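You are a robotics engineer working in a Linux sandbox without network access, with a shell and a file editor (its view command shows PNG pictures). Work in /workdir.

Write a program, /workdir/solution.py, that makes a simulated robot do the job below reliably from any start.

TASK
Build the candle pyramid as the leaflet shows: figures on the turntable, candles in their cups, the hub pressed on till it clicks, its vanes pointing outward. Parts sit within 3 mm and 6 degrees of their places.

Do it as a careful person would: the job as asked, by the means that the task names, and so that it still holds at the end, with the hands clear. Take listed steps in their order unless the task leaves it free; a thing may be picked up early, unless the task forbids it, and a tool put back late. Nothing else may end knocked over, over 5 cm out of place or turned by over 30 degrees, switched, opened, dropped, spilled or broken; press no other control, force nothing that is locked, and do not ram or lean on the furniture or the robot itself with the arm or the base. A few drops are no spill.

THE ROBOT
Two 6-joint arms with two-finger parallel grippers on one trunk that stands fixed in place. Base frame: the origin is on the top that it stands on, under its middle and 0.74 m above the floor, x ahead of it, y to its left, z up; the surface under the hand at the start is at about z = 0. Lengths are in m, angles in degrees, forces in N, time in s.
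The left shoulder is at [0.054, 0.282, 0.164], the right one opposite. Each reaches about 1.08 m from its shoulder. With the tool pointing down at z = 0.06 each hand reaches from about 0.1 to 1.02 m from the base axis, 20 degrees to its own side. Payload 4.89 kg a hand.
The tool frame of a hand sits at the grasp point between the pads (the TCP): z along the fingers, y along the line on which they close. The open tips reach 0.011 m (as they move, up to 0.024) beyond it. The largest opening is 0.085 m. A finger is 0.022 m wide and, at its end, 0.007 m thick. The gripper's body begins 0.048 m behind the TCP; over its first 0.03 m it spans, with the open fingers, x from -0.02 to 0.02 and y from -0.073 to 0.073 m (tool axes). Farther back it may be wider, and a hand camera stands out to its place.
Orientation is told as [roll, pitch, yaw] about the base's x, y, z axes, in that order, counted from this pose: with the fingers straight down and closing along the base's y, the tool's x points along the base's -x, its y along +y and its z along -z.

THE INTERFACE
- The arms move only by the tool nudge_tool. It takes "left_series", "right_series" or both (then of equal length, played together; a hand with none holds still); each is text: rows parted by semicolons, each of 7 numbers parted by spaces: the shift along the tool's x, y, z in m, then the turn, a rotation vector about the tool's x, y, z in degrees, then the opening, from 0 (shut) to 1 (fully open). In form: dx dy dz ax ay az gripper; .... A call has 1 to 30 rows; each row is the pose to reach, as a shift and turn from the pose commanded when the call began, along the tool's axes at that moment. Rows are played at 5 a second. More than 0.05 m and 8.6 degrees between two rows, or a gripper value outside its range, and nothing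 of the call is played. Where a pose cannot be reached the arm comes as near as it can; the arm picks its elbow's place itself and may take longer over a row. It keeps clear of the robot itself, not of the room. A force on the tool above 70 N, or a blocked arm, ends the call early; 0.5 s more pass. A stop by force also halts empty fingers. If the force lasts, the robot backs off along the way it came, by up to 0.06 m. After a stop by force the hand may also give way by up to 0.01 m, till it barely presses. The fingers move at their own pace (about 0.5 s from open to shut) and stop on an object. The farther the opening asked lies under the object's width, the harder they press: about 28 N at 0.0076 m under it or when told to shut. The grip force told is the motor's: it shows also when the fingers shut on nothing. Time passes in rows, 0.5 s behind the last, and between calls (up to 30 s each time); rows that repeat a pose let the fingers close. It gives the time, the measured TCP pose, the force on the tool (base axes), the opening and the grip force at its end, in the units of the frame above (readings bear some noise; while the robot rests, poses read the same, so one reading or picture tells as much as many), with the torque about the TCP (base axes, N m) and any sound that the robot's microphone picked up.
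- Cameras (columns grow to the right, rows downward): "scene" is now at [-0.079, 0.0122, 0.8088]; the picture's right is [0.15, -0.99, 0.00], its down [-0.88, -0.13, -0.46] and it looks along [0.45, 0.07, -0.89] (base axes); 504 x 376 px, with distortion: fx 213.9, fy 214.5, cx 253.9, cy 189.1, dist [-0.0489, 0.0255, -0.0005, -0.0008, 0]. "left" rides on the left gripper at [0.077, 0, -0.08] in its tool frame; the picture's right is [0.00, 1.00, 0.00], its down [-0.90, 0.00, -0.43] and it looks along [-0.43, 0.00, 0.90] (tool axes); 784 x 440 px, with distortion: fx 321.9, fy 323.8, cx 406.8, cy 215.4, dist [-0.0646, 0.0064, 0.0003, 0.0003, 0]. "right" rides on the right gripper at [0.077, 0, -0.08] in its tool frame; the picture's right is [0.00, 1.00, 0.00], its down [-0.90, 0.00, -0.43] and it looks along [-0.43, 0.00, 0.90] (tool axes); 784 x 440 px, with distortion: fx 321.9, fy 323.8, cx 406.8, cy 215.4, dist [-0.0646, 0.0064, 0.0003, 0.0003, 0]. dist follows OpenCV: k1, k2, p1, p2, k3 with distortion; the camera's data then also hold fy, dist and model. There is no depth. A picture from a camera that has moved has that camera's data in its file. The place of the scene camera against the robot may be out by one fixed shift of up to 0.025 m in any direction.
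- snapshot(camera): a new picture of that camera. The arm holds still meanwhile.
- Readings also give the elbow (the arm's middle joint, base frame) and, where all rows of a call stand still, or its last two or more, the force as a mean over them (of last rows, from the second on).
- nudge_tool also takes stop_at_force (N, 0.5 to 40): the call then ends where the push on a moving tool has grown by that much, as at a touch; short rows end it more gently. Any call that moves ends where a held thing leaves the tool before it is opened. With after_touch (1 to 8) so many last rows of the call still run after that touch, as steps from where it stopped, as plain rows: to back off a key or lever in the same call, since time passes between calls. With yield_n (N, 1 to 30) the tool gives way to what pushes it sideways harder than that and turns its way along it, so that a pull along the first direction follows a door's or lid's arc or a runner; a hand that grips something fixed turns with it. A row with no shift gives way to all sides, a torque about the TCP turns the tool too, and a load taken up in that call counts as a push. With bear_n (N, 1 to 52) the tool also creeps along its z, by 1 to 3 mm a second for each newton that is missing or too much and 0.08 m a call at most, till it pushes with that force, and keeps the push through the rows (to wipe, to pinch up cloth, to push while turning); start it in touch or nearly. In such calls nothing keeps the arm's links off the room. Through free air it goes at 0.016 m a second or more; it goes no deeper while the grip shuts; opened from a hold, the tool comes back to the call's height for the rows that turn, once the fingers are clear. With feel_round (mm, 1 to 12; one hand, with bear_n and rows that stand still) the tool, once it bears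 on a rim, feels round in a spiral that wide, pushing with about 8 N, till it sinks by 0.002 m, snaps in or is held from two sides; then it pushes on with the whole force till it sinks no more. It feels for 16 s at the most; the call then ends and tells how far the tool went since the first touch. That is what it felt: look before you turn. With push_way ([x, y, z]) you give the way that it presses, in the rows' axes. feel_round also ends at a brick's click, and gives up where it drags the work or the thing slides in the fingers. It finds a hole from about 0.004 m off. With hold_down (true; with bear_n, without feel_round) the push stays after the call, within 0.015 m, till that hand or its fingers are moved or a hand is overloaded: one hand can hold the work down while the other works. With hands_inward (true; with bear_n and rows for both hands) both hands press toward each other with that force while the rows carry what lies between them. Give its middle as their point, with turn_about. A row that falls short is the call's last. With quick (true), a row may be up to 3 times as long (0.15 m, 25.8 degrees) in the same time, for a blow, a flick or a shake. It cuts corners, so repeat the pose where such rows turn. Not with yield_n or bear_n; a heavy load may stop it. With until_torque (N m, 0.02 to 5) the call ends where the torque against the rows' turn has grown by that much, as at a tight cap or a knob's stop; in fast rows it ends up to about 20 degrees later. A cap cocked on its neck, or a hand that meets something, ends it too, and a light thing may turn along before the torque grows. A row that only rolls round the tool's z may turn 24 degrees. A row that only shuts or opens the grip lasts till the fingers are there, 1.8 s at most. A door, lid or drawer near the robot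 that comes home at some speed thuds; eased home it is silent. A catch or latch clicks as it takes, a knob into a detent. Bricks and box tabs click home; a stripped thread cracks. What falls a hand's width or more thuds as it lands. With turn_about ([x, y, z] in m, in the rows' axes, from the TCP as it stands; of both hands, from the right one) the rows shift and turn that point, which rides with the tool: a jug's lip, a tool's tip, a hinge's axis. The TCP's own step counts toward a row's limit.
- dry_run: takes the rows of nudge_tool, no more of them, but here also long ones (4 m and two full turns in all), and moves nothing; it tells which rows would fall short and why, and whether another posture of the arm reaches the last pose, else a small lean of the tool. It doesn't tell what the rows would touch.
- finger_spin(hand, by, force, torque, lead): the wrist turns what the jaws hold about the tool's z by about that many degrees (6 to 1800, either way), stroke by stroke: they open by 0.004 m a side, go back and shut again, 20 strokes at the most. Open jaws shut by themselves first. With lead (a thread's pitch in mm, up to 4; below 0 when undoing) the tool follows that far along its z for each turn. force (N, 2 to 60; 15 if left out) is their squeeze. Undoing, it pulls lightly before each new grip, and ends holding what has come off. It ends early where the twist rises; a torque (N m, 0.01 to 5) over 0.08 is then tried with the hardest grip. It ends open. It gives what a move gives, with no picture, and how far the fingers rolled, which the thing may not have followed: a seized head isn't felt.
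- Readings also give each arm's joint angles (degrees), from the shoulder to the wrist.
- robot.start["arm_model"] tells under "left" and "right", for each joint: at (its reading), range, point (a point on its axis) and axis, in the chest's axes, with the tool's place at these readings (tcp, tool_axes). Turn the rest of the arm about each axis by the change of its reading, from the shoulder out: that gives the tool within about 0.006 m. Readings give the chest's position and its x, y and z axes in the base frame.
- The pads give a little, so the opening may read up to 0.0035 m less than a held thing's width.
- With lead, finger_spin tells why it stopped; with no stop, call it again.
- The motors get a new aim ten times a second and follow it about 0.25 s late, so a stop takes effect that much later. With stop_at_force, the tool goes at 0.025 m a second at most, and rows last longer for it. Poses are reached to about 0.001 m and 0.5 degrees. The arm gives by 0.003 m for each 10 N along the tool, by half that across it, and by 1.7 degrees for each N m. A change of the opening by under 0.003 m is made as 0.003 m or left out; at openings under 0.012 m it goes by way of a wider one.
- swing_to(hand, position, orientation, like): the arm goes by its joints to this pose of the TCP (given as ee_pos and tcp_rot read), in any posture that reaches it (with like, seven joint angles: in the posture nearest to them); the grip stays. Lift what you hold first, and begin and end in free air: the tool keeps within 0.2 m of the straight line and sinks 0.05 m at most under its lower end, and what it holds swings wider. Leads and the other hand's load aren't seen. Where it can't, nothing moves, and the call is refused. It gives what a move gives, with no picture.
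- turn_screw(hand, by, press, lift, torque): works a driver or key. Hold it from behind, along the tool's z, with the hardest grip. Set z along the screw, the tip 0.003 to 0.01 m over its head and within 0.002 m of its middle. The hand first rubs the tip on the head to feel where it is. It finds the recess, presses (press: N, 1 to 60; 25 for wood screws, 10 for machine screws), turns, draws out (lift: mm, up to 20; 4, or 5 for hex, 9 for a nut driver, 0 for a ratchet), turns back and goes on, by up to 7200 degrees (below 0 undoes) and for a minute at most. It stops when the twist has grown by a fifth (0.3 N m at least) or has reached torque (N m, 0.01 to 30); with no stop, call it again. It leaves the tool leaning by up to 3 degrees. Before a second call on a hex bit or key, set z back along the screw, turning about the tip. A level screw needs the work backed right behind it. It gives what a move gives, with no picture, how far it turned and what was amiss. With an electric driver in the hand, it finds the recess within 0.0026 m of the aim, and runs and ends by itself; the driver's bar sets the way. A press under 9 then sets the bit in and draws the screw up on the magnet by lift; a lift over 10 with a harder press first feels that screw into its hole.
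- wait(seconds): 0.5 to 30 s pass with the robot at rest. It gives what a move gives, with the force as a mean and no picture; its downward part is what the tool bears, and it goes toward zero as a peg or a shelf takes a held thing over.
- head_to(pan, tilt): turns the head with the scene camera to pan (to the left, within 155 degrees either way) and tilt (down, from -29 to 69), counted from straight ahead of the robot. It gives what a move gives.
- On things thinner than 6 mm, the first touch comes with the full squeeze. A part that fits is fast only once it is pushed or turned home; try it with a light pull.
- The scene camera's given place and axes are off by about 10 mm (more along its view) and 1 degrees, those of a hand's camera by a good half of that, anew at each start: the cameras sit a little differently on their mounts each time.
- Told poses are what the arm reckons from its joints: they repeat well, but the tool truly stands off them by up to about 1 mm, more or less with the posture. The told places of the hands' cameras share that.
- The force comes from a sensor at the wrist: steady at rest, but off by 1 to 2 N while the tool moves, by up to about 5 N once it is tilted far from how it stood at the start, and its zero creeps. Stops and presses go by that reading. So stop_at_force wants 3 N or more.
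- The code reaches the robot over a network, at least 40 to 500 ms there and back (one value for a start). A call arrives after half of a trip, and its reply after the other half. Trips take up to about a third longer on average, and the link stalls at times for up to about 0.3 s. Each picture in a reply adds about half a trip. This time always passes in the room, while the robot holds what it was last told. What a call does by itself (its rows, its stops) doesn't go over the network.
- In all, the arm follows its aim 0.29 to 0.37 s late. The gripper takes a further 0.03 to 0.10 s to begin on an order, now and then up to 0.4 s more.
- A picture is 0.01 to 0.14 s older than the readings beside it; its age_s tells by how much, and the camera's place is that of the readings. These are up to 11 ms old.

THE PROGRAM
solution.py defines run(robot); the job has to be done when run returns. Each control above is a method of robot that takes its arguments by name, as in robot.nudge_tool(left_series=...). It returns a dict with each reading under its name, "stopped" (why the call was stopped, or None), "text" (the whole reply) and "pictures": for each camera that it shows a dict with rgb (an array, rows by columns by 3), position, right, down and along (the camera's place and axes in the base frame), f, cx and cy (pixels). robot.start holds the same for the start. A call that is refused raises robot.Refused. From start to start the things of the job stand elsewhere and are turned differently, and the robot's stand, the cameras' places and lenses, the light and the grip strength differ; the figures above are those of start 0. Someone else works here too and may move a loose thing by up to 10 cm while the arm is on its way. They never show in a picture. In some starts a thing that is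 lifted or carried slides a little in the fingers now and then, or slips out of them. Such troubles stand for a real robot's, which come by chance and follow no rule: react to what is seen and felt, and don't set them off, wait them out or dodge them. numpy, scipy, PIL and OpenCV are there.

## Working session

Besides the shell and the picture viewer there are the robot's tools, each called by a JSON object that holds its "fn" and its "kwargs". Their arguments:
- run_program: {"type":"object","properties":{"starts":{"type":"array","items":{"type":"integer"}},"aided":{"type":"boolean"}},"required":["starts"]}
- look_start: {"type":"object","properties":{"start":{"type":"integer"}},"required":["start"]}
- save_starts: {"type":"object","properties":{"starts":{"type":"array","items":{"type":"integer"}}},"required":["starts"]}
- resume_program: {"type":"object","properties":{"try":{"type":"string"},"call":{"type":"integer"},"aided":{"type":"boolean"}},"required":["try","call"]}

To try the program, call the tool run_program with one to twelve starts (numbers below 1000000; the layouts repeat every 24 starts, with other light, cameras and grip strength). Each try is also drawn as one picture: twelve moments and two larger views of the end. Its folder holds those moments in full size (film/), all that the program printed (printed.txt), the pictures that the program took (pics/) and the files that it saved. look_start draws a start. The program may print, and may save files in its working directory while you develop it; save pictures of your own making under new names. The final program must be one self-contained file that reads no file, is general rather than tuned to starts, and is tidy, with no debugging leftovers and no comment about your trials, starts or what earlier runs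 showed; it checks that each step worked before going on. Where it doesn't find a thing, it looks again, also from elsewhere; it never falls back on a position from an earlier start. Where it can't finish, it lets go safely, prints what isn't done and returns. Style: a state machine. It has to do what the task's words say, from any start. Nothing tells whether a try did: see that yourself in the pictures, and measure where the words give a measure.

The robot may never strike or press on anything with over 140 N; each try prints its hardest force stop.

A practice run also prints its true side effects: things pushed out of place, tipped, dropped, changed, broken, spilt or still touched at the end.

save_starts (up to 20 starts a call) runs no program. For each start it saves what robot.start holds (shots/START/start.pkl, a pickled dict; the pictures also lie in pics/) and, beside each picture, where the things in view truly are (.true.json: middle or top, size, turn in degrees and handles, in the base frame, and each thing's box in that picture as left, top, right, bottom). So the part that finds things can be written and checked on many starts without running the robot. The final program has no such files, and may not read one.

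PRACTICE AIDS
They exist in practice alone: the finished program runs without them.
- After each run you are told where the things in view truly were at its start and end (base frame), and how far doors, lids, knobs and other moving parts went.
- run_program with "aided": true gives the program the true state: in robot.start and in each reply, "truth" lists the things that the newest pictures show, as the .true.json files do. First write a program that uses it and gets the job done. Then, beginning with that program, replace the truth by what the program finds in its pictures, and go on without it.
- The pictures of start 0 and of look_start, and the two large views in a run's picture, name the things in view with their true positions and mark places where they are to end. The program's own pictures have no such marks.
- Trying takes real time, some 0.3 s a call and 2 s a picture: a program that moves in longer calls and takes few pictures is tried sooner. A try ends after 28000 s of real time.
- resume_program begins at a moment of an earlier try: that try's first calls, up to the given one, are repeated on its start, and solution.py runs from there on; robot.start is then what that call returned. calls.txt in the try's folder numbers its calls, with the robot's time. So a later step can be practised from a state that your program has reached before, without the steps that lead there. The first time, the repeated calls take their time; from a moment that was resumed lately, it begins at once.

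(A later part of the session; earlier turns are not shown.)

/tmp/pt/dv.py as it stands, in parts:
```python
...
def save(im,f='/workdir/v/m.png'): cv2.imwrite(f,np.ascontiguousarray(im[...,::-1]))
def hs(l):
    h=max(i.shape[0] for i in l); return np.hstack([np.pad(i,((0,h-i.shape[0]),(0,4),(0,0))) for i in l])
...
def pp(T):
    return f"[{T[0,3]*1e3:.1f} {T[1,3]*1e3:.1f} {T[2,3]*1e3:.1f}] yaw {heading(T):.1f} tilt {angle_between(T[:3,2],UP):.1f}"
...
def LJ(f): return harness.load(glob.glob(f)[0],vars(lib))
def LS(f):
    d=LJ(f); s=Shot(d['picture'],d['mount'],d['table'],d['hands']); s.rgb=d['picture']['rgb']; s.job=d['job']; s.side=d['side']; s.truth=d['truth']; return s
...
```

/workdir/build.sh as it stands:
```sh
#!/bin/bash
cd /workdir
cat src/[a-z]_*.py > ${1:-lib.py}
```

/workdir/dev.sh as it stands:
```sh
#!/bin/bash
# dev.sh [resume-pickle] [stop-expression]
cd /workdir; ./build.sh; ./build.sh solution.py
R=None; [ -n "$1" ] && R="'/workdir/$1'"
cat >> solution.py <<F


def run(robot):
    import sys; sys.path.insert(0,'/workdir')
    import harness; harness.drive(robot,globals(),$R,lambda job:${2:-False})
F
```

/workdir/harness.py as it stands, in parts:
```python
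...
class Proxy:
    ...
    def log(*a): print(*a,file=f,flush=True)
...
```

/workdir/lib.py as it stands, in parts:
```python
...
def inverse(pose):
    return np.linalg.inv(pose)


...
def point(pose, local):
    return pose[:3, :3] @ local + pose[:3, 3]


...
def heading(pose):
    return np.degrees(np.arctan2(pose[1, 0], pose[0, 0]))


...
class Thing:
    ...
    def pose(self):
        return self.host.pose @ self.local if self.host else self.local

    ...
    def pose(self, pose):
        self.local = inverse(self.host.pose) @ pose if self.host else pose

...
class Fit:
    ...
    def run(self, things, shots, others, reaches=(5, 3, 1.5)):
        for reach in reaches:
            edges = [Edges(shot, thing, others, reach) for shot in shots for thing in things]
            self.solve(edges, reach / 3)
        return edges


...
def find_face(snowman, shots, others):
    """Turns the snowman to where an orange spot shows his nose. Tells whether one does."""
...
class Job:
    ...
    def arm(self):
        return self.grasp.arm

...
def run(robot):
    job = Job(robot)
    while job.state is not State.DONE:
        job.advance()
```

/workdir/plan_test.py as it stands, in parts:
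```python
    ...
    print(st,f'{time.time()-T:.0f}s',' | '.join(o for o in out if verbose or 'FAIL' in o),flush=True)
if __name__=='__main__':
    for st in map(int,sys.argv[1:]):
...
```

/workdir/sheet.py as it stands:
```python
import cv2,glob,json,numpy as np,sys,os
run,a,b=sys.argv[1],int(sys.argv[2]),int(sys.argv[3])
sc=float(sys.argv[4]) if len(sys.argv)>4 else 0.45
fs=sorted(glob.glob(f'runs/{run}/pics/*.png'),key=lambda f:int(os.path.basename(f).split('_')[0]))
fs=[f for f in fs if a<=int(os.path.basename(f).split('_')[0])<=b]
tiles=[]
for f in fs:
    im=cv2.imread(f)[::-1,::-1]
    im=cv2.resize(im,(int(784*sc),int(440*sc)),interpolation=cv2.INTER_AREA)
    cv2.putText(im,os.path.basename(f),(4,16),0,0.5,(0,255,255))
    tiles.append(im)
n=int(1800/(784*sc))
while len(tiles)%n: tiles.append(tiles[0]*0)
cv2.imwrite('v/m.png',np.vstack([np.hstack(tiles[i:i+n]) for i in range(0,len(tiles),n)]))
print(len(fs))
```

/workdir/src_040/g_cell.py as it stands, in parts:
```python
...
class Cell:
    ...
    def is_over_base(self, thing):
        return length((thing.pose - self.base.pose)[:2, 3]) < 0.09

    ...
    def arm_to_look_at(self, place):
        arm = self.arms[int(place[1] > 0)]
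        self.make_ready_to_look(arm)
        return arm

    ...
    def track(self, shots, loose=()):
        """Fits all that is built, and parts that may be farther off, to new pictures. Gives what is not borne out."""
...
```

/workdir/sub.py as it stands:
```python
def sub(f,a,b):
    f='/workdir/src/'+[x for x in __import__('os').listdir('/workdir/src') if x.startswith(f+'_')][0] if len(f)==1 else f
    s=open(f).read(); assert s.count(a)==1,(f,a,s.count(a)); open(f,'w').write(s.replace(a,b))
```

{"fn": "resume_program", "kwargs": {"try": "040_start199", "call": 262}}

```text
start 199: the program ran to its end; ended at 945 s after 174 calls; force stops 0; side effects: none; picture: runs/042_start199/film.png
truly, at the start (base frame, m): pyramid base middle [0.341, 0.04, 0.017], turned 176.0 degrees; turntable middle [0.157, 0.297, 0.093], turned 104.0 degrees; turned fir middle [0.348, 0.334, 0.028], turned 100.0 degrees; snowman middle [0.269, 0.459, 0.023], turned 112.0 degrees; turned post middle [0.416, 0.44, 0.093], turned -88.0 degrees; turned post middle [0.417, 0.394, 0.093], turned -88.0 degrees; small candle middle [0.419, 0.348, 0.044], turned -88.0 degrees; small candle middle [0.42, 0.302, 0.044], turned -88.0 degrees; small candle middle [0.422, 0.256, 0.044], turned -88.0 degrees; small candle middle [0.423, 0.21, 0.044], turned -88.0 degrees; crossbar middle [0.33, -0.393, 0.006], turned -154.0 degrees; fan vane middle [0.297, -0.136, 0.018], turned -1.0 degrees; fan vane middle [0.297, -0.198, 0.018], turned -1.0 degrees; fan vane middle [0.297, -0.26, 0.018], turned 0.0 degrees; fan vane middle [0.545, -0.056, 0.018], turned 0.0 degrees; fan vane middle [0.545, -0.118, 0.018], turned 0.0 degrees
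truly, at the end (base frame, m): pyramid base middle [0.341, 0.04, 0.017], turned 176.0 degrees; turntable middle [0.341, 0.041, 0.116], turned -4.0 degrees; turned fir middle [0.348, 0.334, 0.028], turned 100.0 degrees; snowman middle [0.527, -0.43, 0.011], turned -33.0 degrees; turned post middle [0.416, 0.44, 0.093], turned -88.0 degrees; turned post middle [0.417, 0.394, 0.093], turned -88.0 degrees; small candle middle [0.419, 0.348, 0.044], turned -88.0 degrees; small candle middle [0.42, 0.302, 0.044], turned -88.0 degrees; small candle middle [0.422, 0.256, 0.044], turned -88.0 degrees; small candle middle [0.423, 0.21, 0.044], turned -88.0 degrees; crossbar middle [0.33, -0.393, 0.006], turned -154.0 degrees; fan vane middle [0.297, -0.136, 0.018], turned -1.0 degrees; fan vane middle [0.297, -0.198, 0.018], turned -1.0 degrees; fan vane middle [0.297, -0.26, 0.018], turned 0.0 degrees; fan vane middle [0.545, -0.056, 0.018], turned 0.0 degrees; fan vane middle [0.545, -0.118, 0.018], turned 0.0 degrees
SURVEY: the base is not seen well enough
SURVEY: the base is not seen well enough
SURVEY: the base is not seen well enough
SURVEY: the base is not seen well enough
SURVEY: the base is not seen well enough
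SURVEY: the base is not seen well enough
SURVEY: the base is not seen well enough
SURVEY: the base is not seen well enough
SURVEY: the base is not seen well enough
SURVEY: the base is not seen well enough
SURVEY: the base is not seen well enough
SURVEY: the base is not seen well enough
Not in place: turntable, snowman, fir, post, post, crossbar, candle, candle, candle, candle, hub, vane, vane, vane, vane, vane, vane.
done 0 calls 172 real 137 cpu 11
```

```bash
cd /workdir && ./dev.sh "" "job.steps[1].part"
```

```text
(no output)
```

{"fn": "run_program", "kwargs": {"starts": [199]}}

```text
start 199: the program ran to its end; ended at 360 s after 158 calls; force stops 0; side effects: none; picture: runs/043_start199/film.png
truly, at the start (base frame, m): pyramid base middle [0.341, 0.04, 0.017], turned 176.0 degrees; turntable middle [0.157, 0.297, 0.093], turned 104.0 degrees; turned fir middle [0.348, 0.334, 0.028], turned 100.0 degrees; snowman middle [0.269, 0.459, 0.023], turned 112.0 degrees; turned post middle [0.416, 0.44, 0.093], turned -88.0 degrees; turned post middle [0.417, 0.394, 0.093], turned -88.0 degrees; small candle middle [0.419, 0.348, 0.044], turned -88.0 degrees; small candle middle [0.42, 0.302, 0.044], turned -88.0 degrees; small candle middle [0.422, 0.256, 0.044], turned -88.0 degrees; small candle middle [0.423, 0.21, 0.044], turned -88.0 degrees; crossbar middle [0.33, -0.393, 0.006], turned -154.0 degrees; fan vane middle [0.297, -0.136, 0.018], turned -1.0 degrees; fan vane middle [0.297, -0.198, 0.018], turned -1.0 degrees; fan vane middle [0.297, -0.26, 0.018], turned 0.0 degrees; fan vane middle [0.545, -0.056, 0.018], turned 0.0 degrees; fan vane middle [0.545, -0.118, 0.018], turned 0.0 degrees
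truly, at the end (base frame, m): pyramid base middle [0.34, 0.04, 0.017], turned 176.0 degrees; turntable middle [0.34, 0.038, 0.116], turned -4.0 degrees; turned fir middle [0.348, 0.334, 0.028], turned 100.0 degrees; snowman middle [0.338, 0.006, 0.065], turned -14.0 degrees; turned post middle [0.416, 0.44, 0.093], turned -88.0 degrees; turned post middle [0.417, 0.394, 0.093], turned -88.0 degrees; small candle middle [0.419, 0.348, 0.044], turned -88.0 degrees; small candle middle [0.42, 0.302, 0.044], turned -88.0 degrees; small candle middle [0.422, 0.256, 0.044], turned -88.0 degrees; small candle middle [0.423, 0.21, 0.044], turned -88.0 degrees; crossbar middle [0.33, -0.393, 0.006], turned -154.0 degrees; fan vane middle [0.297, -0.136, 0.018], turned -1.0 degrees; fan vane middle [0.297, -0.198, 0.018], turned -1.0 degrees; fan vane middle [0.297, -0.26, 0.018], turned 0.0 degrees; fan vane middle [0.545, -0.056, 0.018], turned 0.0 degrees; fan vane middle [0.545, -0.118, 0.018], turned 0.0 degrees
CHECK: the snowman does not sit right
done 2 calls 158 real 265 cpu 74
```

```bash
cd /workdir; cat lg.sh; grep -n -i "snowman\|== \|STATE\|CHECK\|INSPECT\|RELEASE" runs/043_start199/log.txt | cut -c1-210 | tail -60; grep -n "def study_face" -A32 src/g_cell.py; grep -n "def find_face\|def face" -A40 src/c_vision.py
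```

```text
#!/bin/bash
# lg.sh run from to  : compact log between call numbers
awk -v a=$2 -v b=$3 'match($0,/#[0-9]+/){n=substr($0,RSTART+1,RLENGTH-1)+0} n>=a&&n<=b' runs/$1*/log.txt | grep -v "${4:-look [lr]\|agree base}" | sed "s/{'stop_at_force': \([0-9]*\)}/f\1/; s/stopped in row \([0-9]*\) ([a-z]* hand): the force on the tool changed[^{]*/FSTOP \1 /; s/([0-9.]*s)//; s/^ *//" | cut -c1-200
116:RELEASE #84 turntable real 160 cpu 58
119:CHECK #86 turntable real 162 cpu 58
125:STUDY #88 snowman real 165 cpu 59
131:APPROACH #96 snowman real 174 cpu 60
136:GRIP #102 snowman real 184 cpu 63
139:      agree snowman 0.75 [267.6 457.5 0.1] yaw 23.1 tilt 0.1
142:      agree snowman 0.77 [267.8 457.8 0.4] yaw 23.1 tilt 0.1
146:CARRY #108 snowman real 191 cpu 63
151:LINE_UP #114 snowman real 207 cpu 65
154:      agree snowman 0.76 [333.6 8.5 79.4] yaw -94.3 tilt 5.5
155:      agree snowman 0.76 [333.6 8.5 79.4] yaw -94.3 tilt 5.5
160:      agree snowman 0.77 [336.9 8.2 56.3] yaw -94.3 tilt 0.3
161:      agree snowman 0.77 [336.9 8.2 56.3] yaw -94.3 tilt 0.3
163:ENTER #119 snowman real 215 cpu 67
165:INSERT #120 snowman real 218 cpu 67
169:      agree snowman 0.73 [337.5 7.9 42.3] yaw -93.7 tilt 0.7
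171:RELEASE #123 snowman real 223 cpu 67
174:CHECK #125 snowman real 226 cpu 67
177:      agree snowman 0.79 [337.8 7.2 41.9] yaw -93.7 tilt 2.0
190:PRINT CHECK: the snowman does not sit right
191:RECOVER #142 snowman real 248 cpu 71
192:INSPECT #142 snowman real 248 cpu 71
203:CHOOSE #158 snowman real 265 cpu 74
197:    def study_face(self, snowman):
198-        """Looks at the snowman from above, and then from all round, until it is plain which way he looks."""
199-        arm, shots = self.arm_to_look_at(snowman.middle), []
200-        for yaw, pitch in ((0, 20), (115, 5), (-115, 5), (0, -25), (180, -25), (90, -25), (-90, -25)):
201-            shots += self.view(arm, snowman.middle, 0.17, yaw, pitch)
202-            if len(shots) > 1:
203-                self.track(shots, [snowman])
204-                if is_gone(snowman, shots, self.things):
205-                    self.forget(snowman)
206-                    raise Setback("the snowman is not where he was")
207-                if find_face(snowman, shots, self.things):
208-                    return True
209-        return False
210-
211-    def seek(self, kinds, near, shots=()):
212-        """Looks for missing things from ever more places, beginning near one."""
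213-        shots = list(shots)
214-        spots = [np.r_[self.area[0] + np.ptp(self.area, axis=0) * share, 0.0]
215-                 for share in itertools.product((0.27, 0.73), (0.13, 0.38, 0.62, 0.87))]
216-        spots = [near] * 3 + sorted(spots, key=lambda spot: length(spot - near)) * 2
217-        for count, spot in enumerate(spots):
218-            if not self.missing(kinds):
219-                break
220-            shots += self.view(self.arm_to_look_at(spot), spot, 0.36, *((0, 20), (110, 0), (-110, 5))[count % 3])
221-            if self.floor:
222-                self.take_stock(kinds, shots, self.area)
223-            if len(shots) > 1 and (count > 1 or not self.floor):
224-                self.take_stock(PARTS, best_views(shots, spot, 4), self.around(spot, 0.24), fallen=True)
225-
226-    def arm_to_look_at(self, place):
227-        arm = self.arms[int(place[1] > 0)]
228-        self.make_ready_to_look(arm)
229-        return arm
366:def find_face(snowman, shots, others):
367-    """Turns the snowman to where an orange spot shows his nose. Tells whether one does."""
368-    poses = snowman.pose @ np.array(spins(360))
369-    marks, scores = apply(poses, NOSE).reshape(-1, 3), np.zeros(len(poses))
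370-    for shot in shots:
371-        pixels = shot.project(marks)
372-        ring = circle(2.5, 0)[:, :2] * MM * shot.lens[0] / length(shot.local(snowman.middle))
373-        red, blue, _ = tints(sample(shot.image, pixels[:, None] + np.r_[[(0, 0)], ring]).clip(0) / 16).T
374-        orange = np.minimum(red, -blue - 0.25 * red).clip(0)
375-        seen = shot.shows(pixels) & ~hidden(shot.pose[:3, 3], marks, others + shot.hands)
376-        scores += (((orange[0] - np.median(orange[1:], 0)) * seen).reshape(len(poses), -1).mean(1) - 0.2).clip(0)
377-    if scores.max() < 0.08:
378-        return False
379-    snowman.pose = poses[scores.argmax()]
380-    return True
381-
382-
383-def settle(thing, shots, others, doubts, reaches=(5, 3, 1.5)):
384-    """Fits one thing to the pictures, and tells how well it agrees with them."""
385-    Fit([([thing], doubts)]).run([thing], shots, others, reaches)
386-    return agreement(thing, shots, others)
387-
388-
389-def find_ends(leaflet, shots, others):
390-    """Slides the leaflet along itself to where the edges suit best, since its colour is much like the walls'."""
391-    others = [other for other in others if other is not leaflet]
392-    trials = [Thing(LEAFLET, leaflet.pose @ shift(y=y)) for y in spread(0.15, 0.01)]
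393-    leaflet.pose = max(trials, key=lambda trial: settle(trial, shots, others, RESTING, (6, 4, 2))).pose
394-
395-
396-def find_slid(thing, tool, shots, others):
397-    """Moves a held thing to where it has slid or swung between the pads, if clearly more edges speak for that."""
398-    others = [other for other in others if other is not thing]
399-    slides = np.array(list(itertools.product(spread(0.012, 0.002), spread(0.02, 0.002), spread(0.8, 0.06))))
400-    steps = np.c_[slides[:, :2] @ tool[:3, [0, 2]].T, np.outer(slides[:, 2] ** 3 + slides[:, 2] / 5, tool[:3, 1])]
401-    poses = motion(steps, tool[:3, 3]) @ thing.pose
402-    scores = sum(Edges(shot, thing, others, 3).contrast(poses) for shot in shots)
403-    best, share = 1.05 * support(thing, shots, others), agreement(thing, shots, others)
404-    for _ in range(4):
405-        trial = Thing(thing.kind, poses[scores.argmax()])
406-        scores[length((slides - slides[scores.argmax()]) / [0.004, 0.004, 0.3]) < 1] = 0
```

```bash
cd /workdir && python sheet.py 043_start199 110 200 0.45
```

```text
19
```

View /workdir/v/m.png

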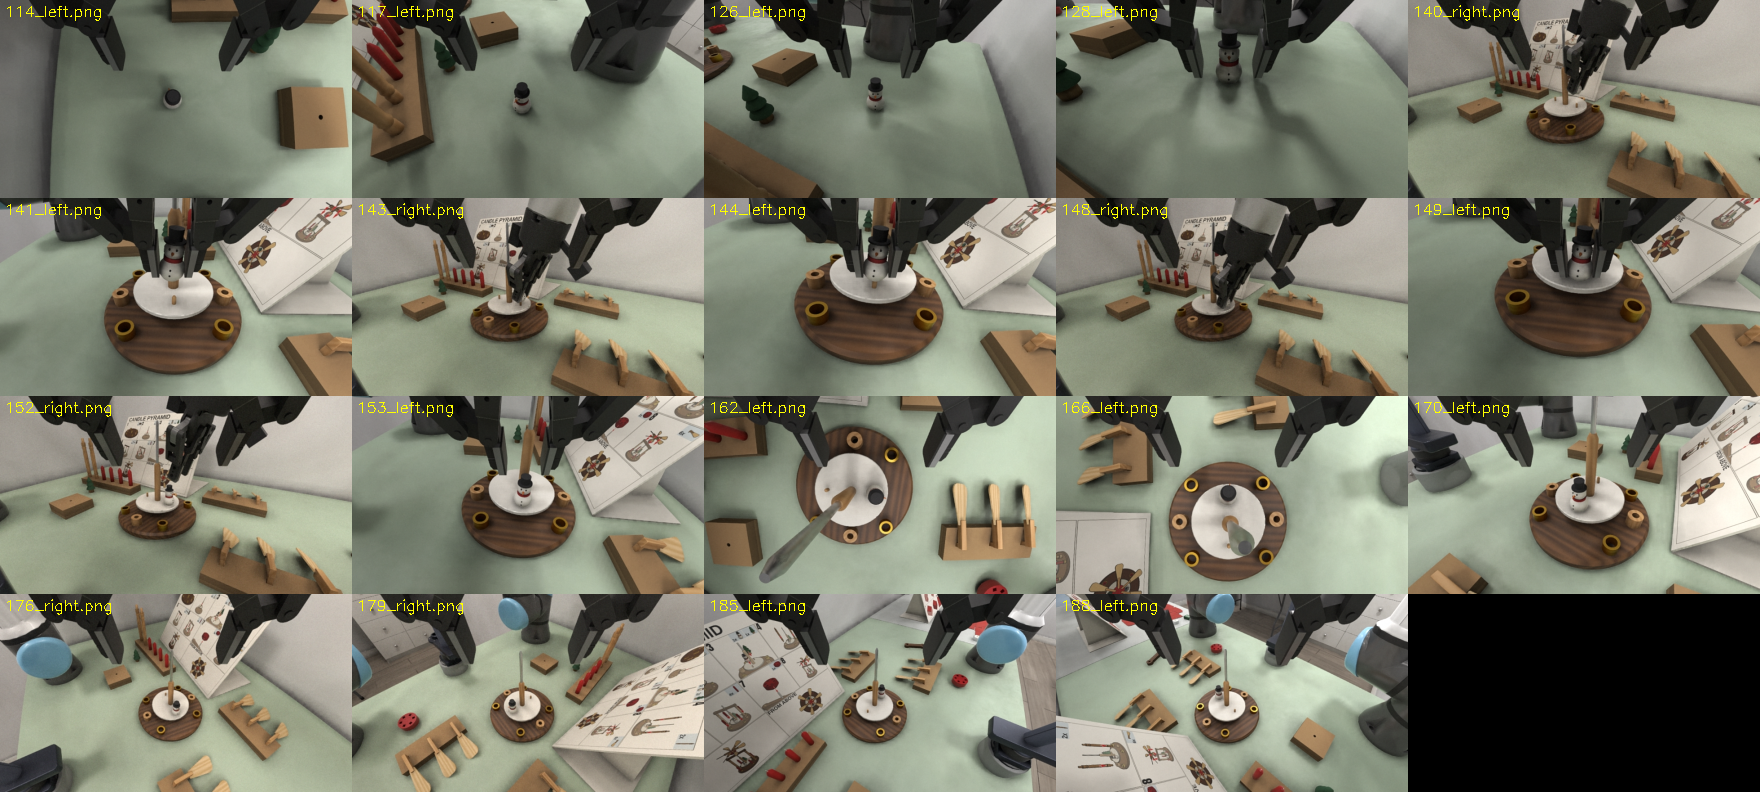

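```bash
cd /workdir && export OMP_NUM_THREADS=1; ls runs/043_start199/*.pkl | tail -22 | xargs -n1 basename | tr '\n' ' '; grep -n "NOSE" src/*.py; grep -n "    def view" -A26 src/g_cell.py; python - <<'E'
from dv import *
for f in sorted(glob.glob('runs/043_start199/job_*.pkl'))[-5:]:
    j=LJ(f); print(f)
    for t in j.cell.things:
        if t.kind.name in('snowman','turntable'): print('  ',t.kind.name,pp(t.pose))
E
```

```text
shot_0084.pkl shot_0087.pkl shot_0088.pkl shot_0093.pkl shot_0096.pkl shot_0103.pkl shot_0105.pkl shot_0115.pkl shot_0116.pkl shot_0118.pkl shot_0119.pkl shot_0122.pkl shot_0123.pkl shot_0126.pkl shot_0127.pkl shot_0135.pkl shot_0138.pkl shot_0142.pkl shot_0147.pkl shot_0150.pkl shot_0155.pkl shot_0158.pkl src/b_shapes.py:117:NOSE = np.linspace((9.5, 0, 27), (12.5, 0, 27), 4) * MM
src/c_vision.py:369:    marks, scores = apply(poses, NOSE).reshape(-1, 3), np.zeros(len(poses))
127:    def view(self, arm, target, distance, yaw, pitch):
128-        """A list of one picture of a place from about this distance and side, or of none."""
129-        changes = sorted(itertools.product((1.0, 1.2, 1.45), spread(160, 20), spread(45, 15)),
130-                         key=lambda change: np.abs(change) @ [5, 1 / 40, 1 / 15])
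131-        yaw *= arm.linkage.mirror[1]
132-        goals = (viewing_pose(target, distance * farther, yaw + aside, pitch + lean)
133-                 for farther, aside, lean in changes)
134-        return [self.look(arm)] if self.travel(arm, goals) else []
135-
136-    def survey(self):
137-        """Looks the table over with each camera, calibrates them on the base and notes what stands where."""
138-        views, self.things = [], []
139-        for arm in self.arms:
140-            arm.mount = np.eye(4)
141-            arm.play(straight(arm.aim, shift(z=max(0.0, self.floor + 0.08 - arm.aim[2, 3])) @ arm.aim, 0.04))
142-        for arm in self.arms:
143-            self.rise(self.other(arm))
144-            if self.all(TURNTABLE) or views:
145-                self.park(self.other(arm))
146-            shots = []
147-            for x, y, yaw, pitch in ((0.36, -0.1, 0, 22), (0.36, -0.36, 0, 22), (0.22, 0.15, 75, 0)):
148-                shots += self.view(arm, np.array([x, y, 0.0]) * arm.linkage.mirror, 0.5, yaw, pitch)
149-            for base in self.all(BASE) or guesses(BASE, shift(), shots, self.area, 1):
150-                for side in BASE_VIEWS:
151-                    shots += self.view(arm, base.middle, *side)
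152-            views.append(shots)
153-            base = calibrate(views, self.area)
runs/043_start199/job_0123_RELEASE.pkl
   turntable [339.6 40.7 14.8] yaw -4.6 tilt 0.1
   snowman [337.5 7.9 42.3] yaw -93.7 tilt 0.7
runs/043_start199/job_0125_CHECK.pkl
   turntable [339.6 40.7 14.8] yaw -4.6 tilt 0.1
   snowman [337.5 7.9 42.3] yaw -93.7 tilt 0.7
runs/043_start199/job_0142_INSPECT.pkl
   turntable [339.1 40.0 15.9] yaw -4.2 tilt 0.1
   snowman [336.7 6.8 42.3] yaw -99.8 tilt 2.0
runs/043_start199/job_0142_RECOVER.pkl
   turntable [339.1 40.0 15.9] yaw -4.2 tilt 0.1
   snowman [336.7 6.8 42.3] yaw -99.8 tilt 2.0
runs/043_start199/job_0158_CHOOSE.pkl
   turntable [338.7 39.3 16.1] yaw -4.4 tilt 0.2
   snowman [336.7 5.5 42.0] yaw -99.8 tilt 1.0
```

```bash
cd /workdir && export OMP_NUM_THREADS=1; grep -n "def viewing_pose" -A10 src/*.py; grep -n "mirror =" src/*.py; grep -n "    def track" -A28 src/g_cell.py;  python - <<'E'
from dv import *
R='runs/043_start199/'
for jn,ns in (('job_0125_CHECK',(126,127)),('job_0125_CHECK',(127,)),('job_0125_CHECK',(126,)),('job_0125_CHECK',(126,127,135,138,142)),('job_0125_CHECK',(135,138,142)),('job_0123_RELEASE',(122,123)),('job_0119_ENTER',(118,119))):
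    j=LJ(R+jn+'.pkl'); S=[LS(R+f'shot_{n:04d}.pkl') for n in ns]
    j.cell.track(S,[j.part]); print(ns,find_face(j.part,S,j.cell.things),pp(j.part.pose))
E
ls -d runs/03[5-9]*| tr '\n' ' '
```

```text
src/a_geometry.py:112:def viewing_pose(target, distance, yaw, pitch):
src/a_geometry.py-113-    """The tool pose whose camera has the target in its middle."""
src/a_geometry.py-114-    pose = tool_pose(target, yaw, pitch)
src/a_geometry.py-115-    pose[:3, 3] -= pose[:3, :3] @ point(CAMERA_IN_TOOL, UP * distance)
src/a_geometry.py-116-    return pose
src/a_geometry.py-117-
src/a_geometry.py-118-
src/a_geometry.py-119-def shifted(pose, way, *distances):
src/a_geometry.py-120-    return [shift(*way * distance) @ pose for distance in distances]
src/a_geometry.py-121-
src/a_geometry.py-122-
src/d_kinematics.py:13:        self.mirror = np.array([1.0, -np.sign(pivots[0, 1]), 1.0])
237:    def track(self, shots, loose=()):
238-        """Fits all that is built, and parts that may be farther off, to new pictures. Gives what is not borne out."""
239-        built = [thing for thing in [self.base] + self.riders(self.base) if thing not in loose]
240-        fit = Fit([([shot], CAMERA_PLAY) for shot in shots] + [([thing], looseness(thing)) for thing in loose]
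241-                  + [([thing], PLAY.get(thing.kind, PEG_PLAY)) for thing in built])
242-        for thing in built[1:]:
243-            thing.local = aligned(thing.local, thing.rest)
244-        before = [thing.local for thing in built]
245-        fit.run([*built, *loose], shots, self.things, (6, 4, 2.5, 1.5, 1.5))
246-        gone = [thing for thing in built if is_gone(thing, shots, self.things)]
247-        if gone:
248-            for thing, local in zip(built, before):
249-                thing.local = local
250-        return gone
251-
252-    def review(self):
253-        """Looks at what is built from several sides. Follows the base and the turntable, and forgets what is gone."""
254-        base, shots = self.base, []
255-        for arm in self.arms:
256-            if not self.load(arm):
257-                self.make_ready_to_look(arm)
258-                for yaw in (60, 135):
259-                    shots += self.view(arm, base.middle + 0.07 * UP, 0.36, yaw, -15)
260-        if not shots:
261-            raise Setback("there is no place to look from")
262-        if is_gone(base, shots, self.things):
263-            for reach, angle in ((0.1, 30), (0.01, 6)):
264-                steps = level_steps(itertools.product(spread(reach, reach / 10), repeat=2), spread(angle, angle / 6))
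265-                most_alike(base, steps, base.middle, shots, self.riders(base))
(126, 127) True [337.8 7.2 41.9] yaw -104.7 tilt 2.0
(127,) True [337.4 7.2 41.6] yaw -104.7 tilt 1.6
(126,) True [338.4 7.9 41.9] yaw -92.8 tilt 1.0
(126, 127, 135, 138, 142) True [337.2 6.9 42.2] yaw -103.8 tilt 1.9
(135, 138, 142) True [336.8 7.0 42.3] yaw -99.8 tilt 2.0
(122, 123) True [337.4 7.8 42.3] yaw -103.7 tilt 0.7
(118, 119) True [336.9 8.2 56.3] yaw -104.3 tilt 0.3
runs/035_start125 runs/035_start126 runs/035_start127 runs/035_start137 runs/035_start138 runs/035_start139 runs/035_start140 runs/035_start141 runs/035_start142 runs/035_start143 runs/036_start113 runs/036_start114 runs/036_start115 runs/036_start116 runs/036_start117 runs/036_start119 runs/037_start144 runs/037_start145 runs/037_start146 runs/037_start147 runs/037_start148 runs/037_start152 runs/037_start153 runs/037_start154 runs/037_start155 runs/037_start156 runs/038_start113 runs/038_start114 runs/038_start115 runs/038_start116 runs/038_start157 runs/038_start158 runs/038_start159 runs/038_start160 runs/038_start165 runs/038_start166 runs/039_start168 runs/039_start169 runs/039_start170 runs/039_start171 runs/039_start172 runs/039_start175 runs/039_start176 runs/039_start177 runs/039_start178 runs/039_start180 runs/039_start181 runs/039_start184 
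```

```bash
cd /workdir && export OMP_NUM_THREADS=1; nproc; cat > ff.py <<'E'
from dv import *
import re,os
def one(run):
    out=[]
    jobs=sorted(glob.glob(run+'/job_*.pkl'))
    L=open(run+'/log.txt').read()
    st=re.findall(r'^([A-Z_]+) #(\d+) (\w+)',L,re.M)
    for (s,n,k),(s2,n2,_) in zip(st,st[1:]):
        if k!='snowman' or s not in('LINE_UP','INSERT','CHECK'): continue
        ns=[m for m in range(int(n)+1,int(n2)+1) if os.path.exists(f'{run}/shot_{m:04d}.pkl')]
        prs=[(a,b) for a,b in zip(ns,ns[1:]) if b==a+1]
        for a,b in prs:
            try:
                S=[LS(f'{run}/shot_{m:04d}.pkl') for m in (a,b)]; j=S[1].job
                j.cell.track(S,[j.part]); y0=heading(j.part.pose); ok=find_face(j.part,S,j.cell.things)
                own=[x for x in S if x.side==j.arm.side][0]
                c=point(inverse(j.part.pose),own.pose[:3,3]); az=np.degrees(np.arctan2(c[1],c[0]))
                tr=''
                for t in (S[0].truth or [])+(S[1].truth or []):
                    if 'snowman' in str(t.get('name','')):
                        v=[t[q] for q in t if 'turn' in q or 'yaw' in q]
                        tr=f' T{(v[0]-90-y0+180)%360-180:+.0f}' if v else ''
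                out.append(f"{s[0]}:{((heading(j.part.pose)-y0+180)%360-180):+.0f}{tr}" if ok else f"{s[0]}:-")
            except Exception as e: out.append('E '+repr(e)[:40]); az=0
    return run[5:]+(f' az {az:.0f} ' if out else '')+' '.join(out)
if __name__=='__main__':
    from multiprocessing import Pool
    with Pool(4) as p:
        for r in p.imap(one,sorted(glob.glob('runs/03[5-9]*'))+['runs/043_start199']): print(r[:220],flush=True)
E
time python ff.py
```

```text
1
035_start125 az 58 L:+5 L:+4 I:+0 C:+4
035_start126 az -32 L:-1 L:-1 I:+0 C:-1
035_start127 az 8 L:-13 L:+1 I:-1 C:+0
035_start137 az -48 L:+2 L:+3 I:+3 C:+1
035_start138 az -4 L:- L:- I:+9 C:-4 L:-2 L:-1 I:-3 C:+0
035_start139 az -9 L:+5 L:+0 I:+1 C:+1
035_start140 az -3 L:+2 L:+2 I:+3 C:+3
035_start141 az 49 L:+1 L:+2 L:-1 I:-1 C:+0
035_start142 az -51 L:-1 L:-3 I:+3 C:+3
035_start143 az 3 L:+5 L:+6 I:+7 C:+3 L:-2 L:+0 I:+1 C:-2
036_start113
036_start114
036_start115
036_start116
036_start117
036_start119
037_start144 az -43 L:-1 T+1 L:-1 T+1 I:+0 T+1 C:-3 T+1
037_start145 az 57 L:+9 T+1 L:+13 T+1 I:+4 T+1 C:+2 T+1
037_start146 az -31 L:-1 T-0 L:+0 T+0 I:-1 T-0 C:-2 T-0
037_start147 az 11 L:+1 T-0 L:+0 T-0 I:+0 T+0 C:+0 T+0
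037_start148 az -42 L:-3 T-0 L:-2 T-0 I:-4 T-0 C:-4 T-0
037_start152 az 33 L:-1 T-1 L:+1 T-1 I:+0 T-1 C:-2 T-1
037_start153 az 12 L:+0 T+0 L:+0 T+1 I:+0 T+1 C:+1 T+1
037_start154 az 2 L:-1 T-1 L:-1 T-1 I:-1 T-1 C:-2 T-1
037_start155 az -16 L:+1 T+0 L:+1 T+0 I:+1 T+0 C:-1 T+0
037_start156 az 36 L:+3 T+3 L:+5 T+2 I:+8 T+3 C:+9 T+3
038_start113
038_start114
038_start115
038_start116
038_start157 az -42 L:-6 T+1 L:-6 T+1 I:+1 T+1 C:-3 T+1
038_start158 az 30 L:+2 T+1 L:+0 T+0 I:+0 T+0 C:+1 T+0
038_start159 az 27 L:+2 T-1 L:-3 T-1 I:-1 T-1 C:+2 T-1
038_start160 az 1 L:+0 T-1 L:+0 T-1 I:+1 T-1 C:+0 T-1
038_start165 az 48 L:+2 T+0 L:+2 T+1 L:+3 T+0 I:+3 T+0 C:+2 T+0
038_start166 az -42 L:-2 T+0 L:-5 T+1 I:-6 T+0 C:-2 T+1
039_start168 az -46 L:-2 L:-1 L:-1 I:-1 C:-3
039_start169 az -23 L:+0 L:+0 I:+0 C:+1
039_start170 az -1 L:+0 L:+0 I:+0 C:+0
039_start171 az -28 L:-4 L:-2 I:-2 C:-4
039_start172 az -46 L:-1 L:-0 I:+0 C:-2
039_start175 az 1 L:-1 L:-1 I:-1 C:-1
039_start176 az 13 L:+2 L:+1 I:+2 C:+0
039_start177 az -27 L:+0 L:-2 I:-1 C:-2
039_start178 az 0 L:+0 L:+0 I:+0 C:-1
039_start180 az -49 L:-1 L:+0 I:+0 C:-
039_start181 az -45 L:-6 L:-6 I:-3 C:-2
039_start184 az -2 L:-1 L:-2 I:-1 C:+0
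043_start199 az 5 L:-10 L:-10 I:-10 C:-11
real	0m49.248s
user	1m32.550s
sys	0m3.118s
```

```bash
cd /workdir && grep -n "def is_over_base" -A3 src/g_cell.py; python - <<'E'
from sub import sub
sub('g','''        """Looks at the snowman from above, and then from all round, until it is plain which way he looks."""
        arm, shots = self.arm_to_look_at(snowman.middle), []
        for yaw, pitch in ((0, 20), (115, 5), (-115, 5), (0, -25), (180, -25), (90, -25), (-90, -25)):
''','''        """Looks at the snowman from ever more sides, until it is plain which way he looks.

        On the turntable that is roughly known, and is measured most finely from in front of him.
        """
        arm, shots = self.arm_to_look_at(snowman.middle), []
        sides = [(0, 20), (115, 5), (-115, 5), (0, -25), (180, -25), (90, -25), (-90, -25)]
        if self.is_over_base(snowman):
            sides = [((heading(snowman.pose) + angle) * arm.linkage.mirror[1], -25) for angle in (168, 192)] + sides
        for yaw, pitch in sides:
''')
E
./dev.sh "" "job.steps[1].part"
```

```text
39:    def is_over_base(self, thing):
40-        return length((thing.pose - self.base.pose)[:2, 3]) < 0.09
41-
42-    def is_on_table(self, place):
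```

{"fn": "run_program", "kwargs": {"starts": [199,191,145,156]}}

```text
start 199: the program ran to its end; ended at 322 s after 138 calls; force stops 0; side effects: none; picture: runs/044_start199/film.png
truly, at the start (base frame, m): pyramid base middle [0.341, 0.04, 0.017], turned 176.0 degrees; turntable middle [0.157, 0.297, 0.093], turned 104.0 degrees; turned fir middle [0.348, 0.334, 0.028], turned 100.0 degrees; snowman middle [0.269, 0.459, 0.023], turned 112.0 degrees; turned post middle [0.416, 0.44, 0.093], turned -88.0 degrees; turned post middle [0.417, 0.394, 0.093], turned -88.0 degrees; small candle middle [0.419, 0.348, 0.044], turned -88.0 degrees; small candle middle [0.42, 0.302, 0.044], turned -88.0 degrees; small candle middle [0.422, 0.256, 0.044], turned -88.0 degrees; small candle middle [0.423, 0.21, 0.044], turned -88.0 degrees; crossbar middle [0.33, -0.393, 0.006], turned -154.0 degrees; fan vane middle [0.297, -0.136, 0.018], turned -1.0 degrees; fan vane middle [0.297, -0.198, 0.018], turned -1.0 degrees; fan vane middle [0.297, -0.26, 0.018], turned 0.0 degrees; fan vane middle [0.545, -0.056, 0.018], turned 0.0 degrees; fan vane middle [0.545, -0.118, 0.018], turned 0.0 degrees
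truly, at the end (base frame, m): pyramid base middle [0.341, 0.041, 0.017], turned 176.0 degrees; turntable middle [0.341, 0.038, 0.116], turned -3.0 degrees; turned fir middle [0.348, 0.334, 0.028], turned 100.0 degrees; snowman middle [0.339, 0.007, 0.065], turned -6.0 degrees; turned post middle [0.416, 0.44, 0.093], turned -88.0 degrees; turned post middle [0.417, 0.394, 0.093], turned -88.0 degrees; small candle middle [0.419, 0.348, 0.044], turned -88.0 degrees; small candle middle [0.42, 0.302, 0.044], turned -88.0 degrees; small candle middle [0.422, 0.256, 0.044], turned -88.0 degrees; small candle middle [0.423, 0.21, 0.044], turned -88.0 degrees; crossbar middle [0.33, -0.393, 0.006], turned -154.0 degrees; fan vane middle [0.297, -0.136, 0.018], turned -1.0 degrees; fan vane middle [0.297, -0.198, 0.018], turned -1.0 degrees; fan vane middle [0.297, -0.26, 0.018], turned 0.0 degrees; fan vane middle [0.545, -0.056, 0.018], turned 0.0 degrees; fan vane middle [0.545, -0.118, 0.018], turned 0.0 degrees
done 2 calls 138 real 287 cpu 71

start 191: the program ran to its end; ended at 309 s after 139 calls; force stops 0; side effects: none; picture: runs/044_start191/film.png
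truly, at the start (base frame, m): pyramid base middle [0.275, 0.085, 0.017], turned -88.0 degrees; turntable middle [0.033, 0.151, 0.1], turned 162.0 degrees; snowman middle [0.253, 0.454, 0.023], turned 52.0 degrees; turned post middle [0.334, 0.455, 0.093], turned -83.0 degrees; turned post middle [0.34, 0.41, 0.093], turned -83.0 degrees; small candle middle [0.346, 0.364, 0.044], turned -83.0 degrees; small candle middle [0.351, 0.318, 0.044], turned -83.0 degrees; small candle middle [0.357, 0.273, 0.044], turned -83.0 degrees; small candle middle [0.363, 0.227, 0.044], turned -83.0 degrees; crossbar middle [0.356, -0.339, 0.006], turned -158.0 degrees; fan vane middle [0.244, -0.057, 0.018], turned 1.0 degrees; fan vane middle [0.245, -0.119, 0.018], turned 1.0 degrees; fan vane middle [0.246, -0.181, 0.018], turned 1.0 degrees; fan vane middle [0.396, -0.109, 0.018], turned 36.0 degrees; fan vane middle [0.433, -0.159, 0.018], turned 36.0 degrees; fan vane middle [0.47, -0.209, 0.018], turned 36.0 degrees
truly, at the end (base frame, m): pyramid base middle [0.275, 0.085, 0.017], turned -88.0 degrees; turntable middle [0.278, 0.085, 0.116], turned -87.0 degrees; turned fir middle [0.199, 0.358, 0.028], turned 157.0 degrees; snowman middle [0.31, 0.086, 0.065], turned 95.0 degrees; turned post middle [0.334, 0.455, 0.093], turned -83.0 degrees; turned post middle [0.34, 0.41, 0.093], turned -83.0 degrees; small candle middle [0.346, 0.364, 0.044], turned -83.0 degrees; small candle middle [0.351, 0.318, 0.044], turned -83.0 degrees; small candle middle [0.357, 0.273, 0.044], turned -83.0 degrees; small candle middle [0.363, 0.227, 0.044], turned -83.0 degrees; crossbar middle [0.356, -0.339, 0.006], turned -158.0 degrees; fan vane middle [0.244, -0.057, 0.018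], turned 1.0 degrees; fan vane middle [0.245, -0.119, 0.018], turned 1.0 degrees; fan vane middle [0.246, -0.181, 0.018], turned 1.0 degrees; fan vane middle [0.396, -0.109, 0.018], turned 36.0 degrees; fan vane middle [0.433, -0.159, 0.018], turned 36.0 degrees
done 2 calls 139 real 277 cpu 65

start 145: the program ran to its end; ended at 387 s after 177 calls; force stops 0; side effects: none; picture: runs/044_start145/film.png
truly, at the start (base frame, m): pyramid base middle [0.332, -0.075, 0.017], turned 88.0 degrees; turntable middle [0.209, 0.253, 0.1], turned -124.0 degrees; turned fir middle [0.488, 0.358, 0.028], turned -98.0 degrees; turned post middle [0.405, 0.315, 0.093], turned -88.0 degrees; turned post middle [0.407, 0.269, 0.093], turned -88.0 degrees; small candle middle [0.409, 0.223, 0.044], turned -88.0 degrees; small candle middle [0.411, 0.177, 0.044], turned -88.0 degrees; small candle middle [0.413, 0.131, 0.044], turned -88.0 degrees; small candle middle [0.414, 0.085, 0.044], turned -88.0 degrees; crossbar middle [0.427, -0.472, 0.006], turned -169.0 degrees; fan vane middle [0.278, -0.265, 0.018], turned -15.0 degrees; fan vane middle [0.263, -0.325, 0.018], turned -15.0 degrees; fan vane middle [0.247, -0.385, 0.018], turned -15.0 degrees; fan vane middle [0.443, -0.228, 0.018], turned 2.0 degrees; fan vane middle [0.446, -0.29, 0.018], turned 2.0 degrees; fan vane middle [0.449, -0.351, 0.018], turned 3.0 degrees
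truly, at the end (base frame, m): pyramid base middle [0.332, -0.075, 0.017], turned 88.0 degrees; turntable middle [0.329, -0.075, 0.116], turned 87.0 degrees; turned fir middle [0.488, 0.358, 0.028], turned -98.0 degrees; snowman middle [0.297, -0.073, 0.065], turned -91.0 degrees; turned post middle [0.405, 0.315, 0.093], turned -88.0 degrees; turned post middle [0.407, 0.269, 0.093], turned -88.0 degrees; small candle middle [0.409, 0.223, 0.044], turned -88.0 degrees; small candle middle [0.411, 0.177, 0.044], turned -88.0 degrees; small candle middle [0.413, 0.131, 0.044], turned -88.0 degrees; small candle middle [0.414, 0.085, 0.044], turned -88.0 degrees; crossbar middle [0.427, -0.472, 0.006], turned -169.0 degrees; fan vane middle [0.278, -0.265, 0.018], turned -15.0 degrees; fan vane middle [0.263, -0.325, 0.018], turned -15.0 degrees; fan vane middle [0.247, -0.385, 0.018], turned -15.0 degrees; fan vane middle [0.443, -0.228, 0.018], turned 2.0 degrees; fan vane middle [0.446, -0.29, 0.018], turned 2.0 degrees
GRIP: the turntable is not where it was
done 2 calls 177 real 328 cpu 77

start 156: the program ran to its end; ended at 441 s after 180 calls; force stops 0; side effects: none; picture: runs/044_start156/film.png
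truly, at the start (base frame, m): pyramid base middle [0.302, -0.059, 0.017], turned -100.0 degrees; turned post middle [0.409, 0.338, 0.093], turned -91.0 degrees; turned post middle [0.408, 0.292, 0.093], turned -91.0 degrees; small candle middle [0.407, 0.246, 0.044], turned -91.0 degrees; small candle middle [0.406, 0.2, 0.044], turned -91.0 degrees; small candle middle [0.405, 0.154, 0.044], turned -91.0 degrees; small candle middle [0.404, 0.108, 0.044], turned -91.0 degrees; crossbar middle [0.221, -0.475, 0.006], turned -39.0 degrees; fan vane middle [0.292, -0.21, 0.018], turned 1.0 degrees; fan vane middle [0.294, -0.272, 0.018], turned 2.0 degrees; fan vane middle [0.296, -0.334, 0.018], turned 2.0 degrees; fan vane middle [0.456, -0.261, 0.018], turned 16.0 degrees; fan vane middle [0.474, -0.32, 0.018], turned 16.0 degrees; fan vane middle [0.491, -0.38, 0.018], turned 16.0 degrees; fan hub middle [0.101, -0.273, 0.012], turned 149.0 degrees; leaflet middle [0.57, 0.037, 0.133], turned -88.0 degrees
truly, at the end (base frame, m): pyramid base middle [0.302, -0.059, 0.017], turned -100.0 degrees; turntable middle [0.3, -0.059, 0.116], turned 80.0 degrees; turned fir middle [0.311, 0.263, 0.028], turned 8.0 degrees; snowman middle [0.269, -0.053, 0.065], turned -98.0 degrees; turned post middle [0.409, 0.338, 0.093], turned -91.0 degrees; turned post middle [0.408, 0.292, 0.093], turned -91.0 degrees; small candle middle [0.407, 0.246, 0.044], turned -91.0 degrees; small candle middle [0.406, 0.2, 0.044], turned -91.0 degrees; small candle middle [0.405, 0.154, 0.044], turned -91.0 degrees; small candle middle [0.404, 0.108, 0.044], turned -91.0 degrees; fan vane middle [0.292, -0.21, 0.018], turned 1.0 degrees; fan vane middle [0.294, -0.272, 0.018], turned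 2.0 degrees; fan vane middle [0.296, -0.334, 0.018], turned 2.0 degrees; fan vane middle [0.456, -0.261, 0.018], turned 16.0 degrees; fan vane middle [0.474, -0.32, 0.018], turned 16.0 degrees; fan vane middle [0.491, -0.38, 0.018], turned 16.0 degrees
GRIP: the snowman is not where it was
done 2 calls 180 real 344 cpu 76
```

```bash
cd /workdir; export OMP_NUM_THREADS=1; python - <<'E'
from dv import *
import os
T=[]
for s,true in ((199,-6),(191,95),(145,-91),(156,-98)):
    R=f'runs/044_start{s}/'
    j=LJ(sorted(glob.glob(R+'job_*.pkl'))[-1]); print(s,'true',true-90,pp(j.steps[1].part.pose))
    T.append(hs([LS(f).rgb[::-1,::-1][100:320,270:490] for f in sorted(glob.glob(R+'shot_*.pkl'))[-2:]]))
save(hs(T))
E
./build.sh solution.py; python -m py_compile solution.py && diff final_040.py solution.py; awk 'length>120' solution.py | wc -l
```

```text
199 true -96 [337.4 7.2 41.7] yaw -96.3 tilt 1.7
191 true 5 [309.6 86.2 41.3] yaw 4.7 tilt 1.5
145 true -181 [300.6 -72.1 41.6] yaw 177.8 tilt 2.5
156 true -188 [269.8 -52.5 42.0] yaw 171.7 tilt 2.1
1377c1377,1380
<         """Looks at the snowman from above, and then from all round, until it is plain which way he looks."""
---
>         """Looks at the snowman from ever more sides, until it is plain which way he looks.
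> 
>         On the turntable that is roughly known, and is measured most finely from in front of him.
>         """
1379c1382,1385
<         for yaw, pitch in ((0, 20), (115, 5), (-115, 5), (0, -25), (180, -25), (90, -25), (-90, -25)):
---
>         sides = [(0, 20), (115, 5), (-115, 5), (0, -25), (180, -25), (90, -25), (-90, -25)]
>         if self.is_over_base(snowman):
>             sides = [((heading(snowman.pose) + angle) * arm.linkage.mirror[1], -25) for angle in (168, 192)] + sides
>         for yaw, pitch in sides:
1696c1702
< OVER_RIM, SEATED, POST_TENON = 0.003, 0.0015, 0.016
---
> OVER_RIM, SEATED, WELL_ON, POST_TENON = 0.003, 0.0015, 0.005, 0.016
1890a1897
>         """Where the pads meet the turntable first, a figure that is well on its peg slides home by itself."""
1896c1903,1904
<         return State.RELEASE if self.height() < slack else State.BACK_OUT
---
>         highest = WELL_ON if self.part.kind in (SNOWMAN, FIR) else slack
>         return State.RELEASE if self.height() < highest else State.BACK_OUT
0
```

View /workdir/v/m.png

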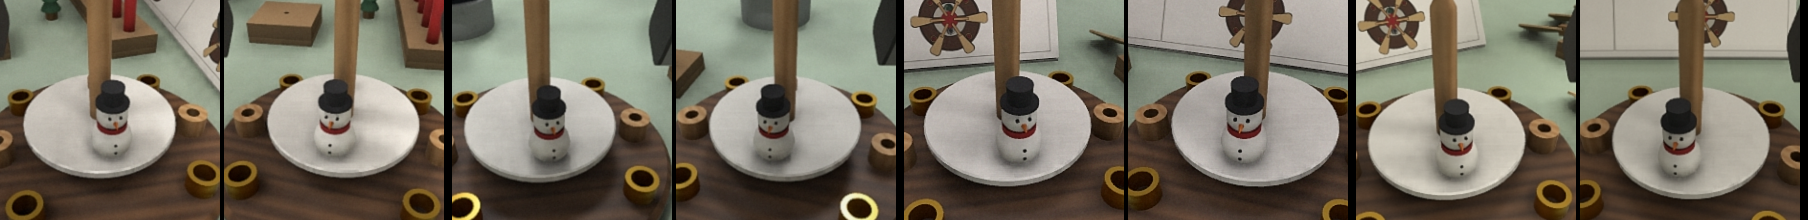

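```bash
cd /workdir && cp solution.py final_045.py && rm -rf src_045 && cp -r src src_045 && grep -c harness solution.py
```

```text
0
```

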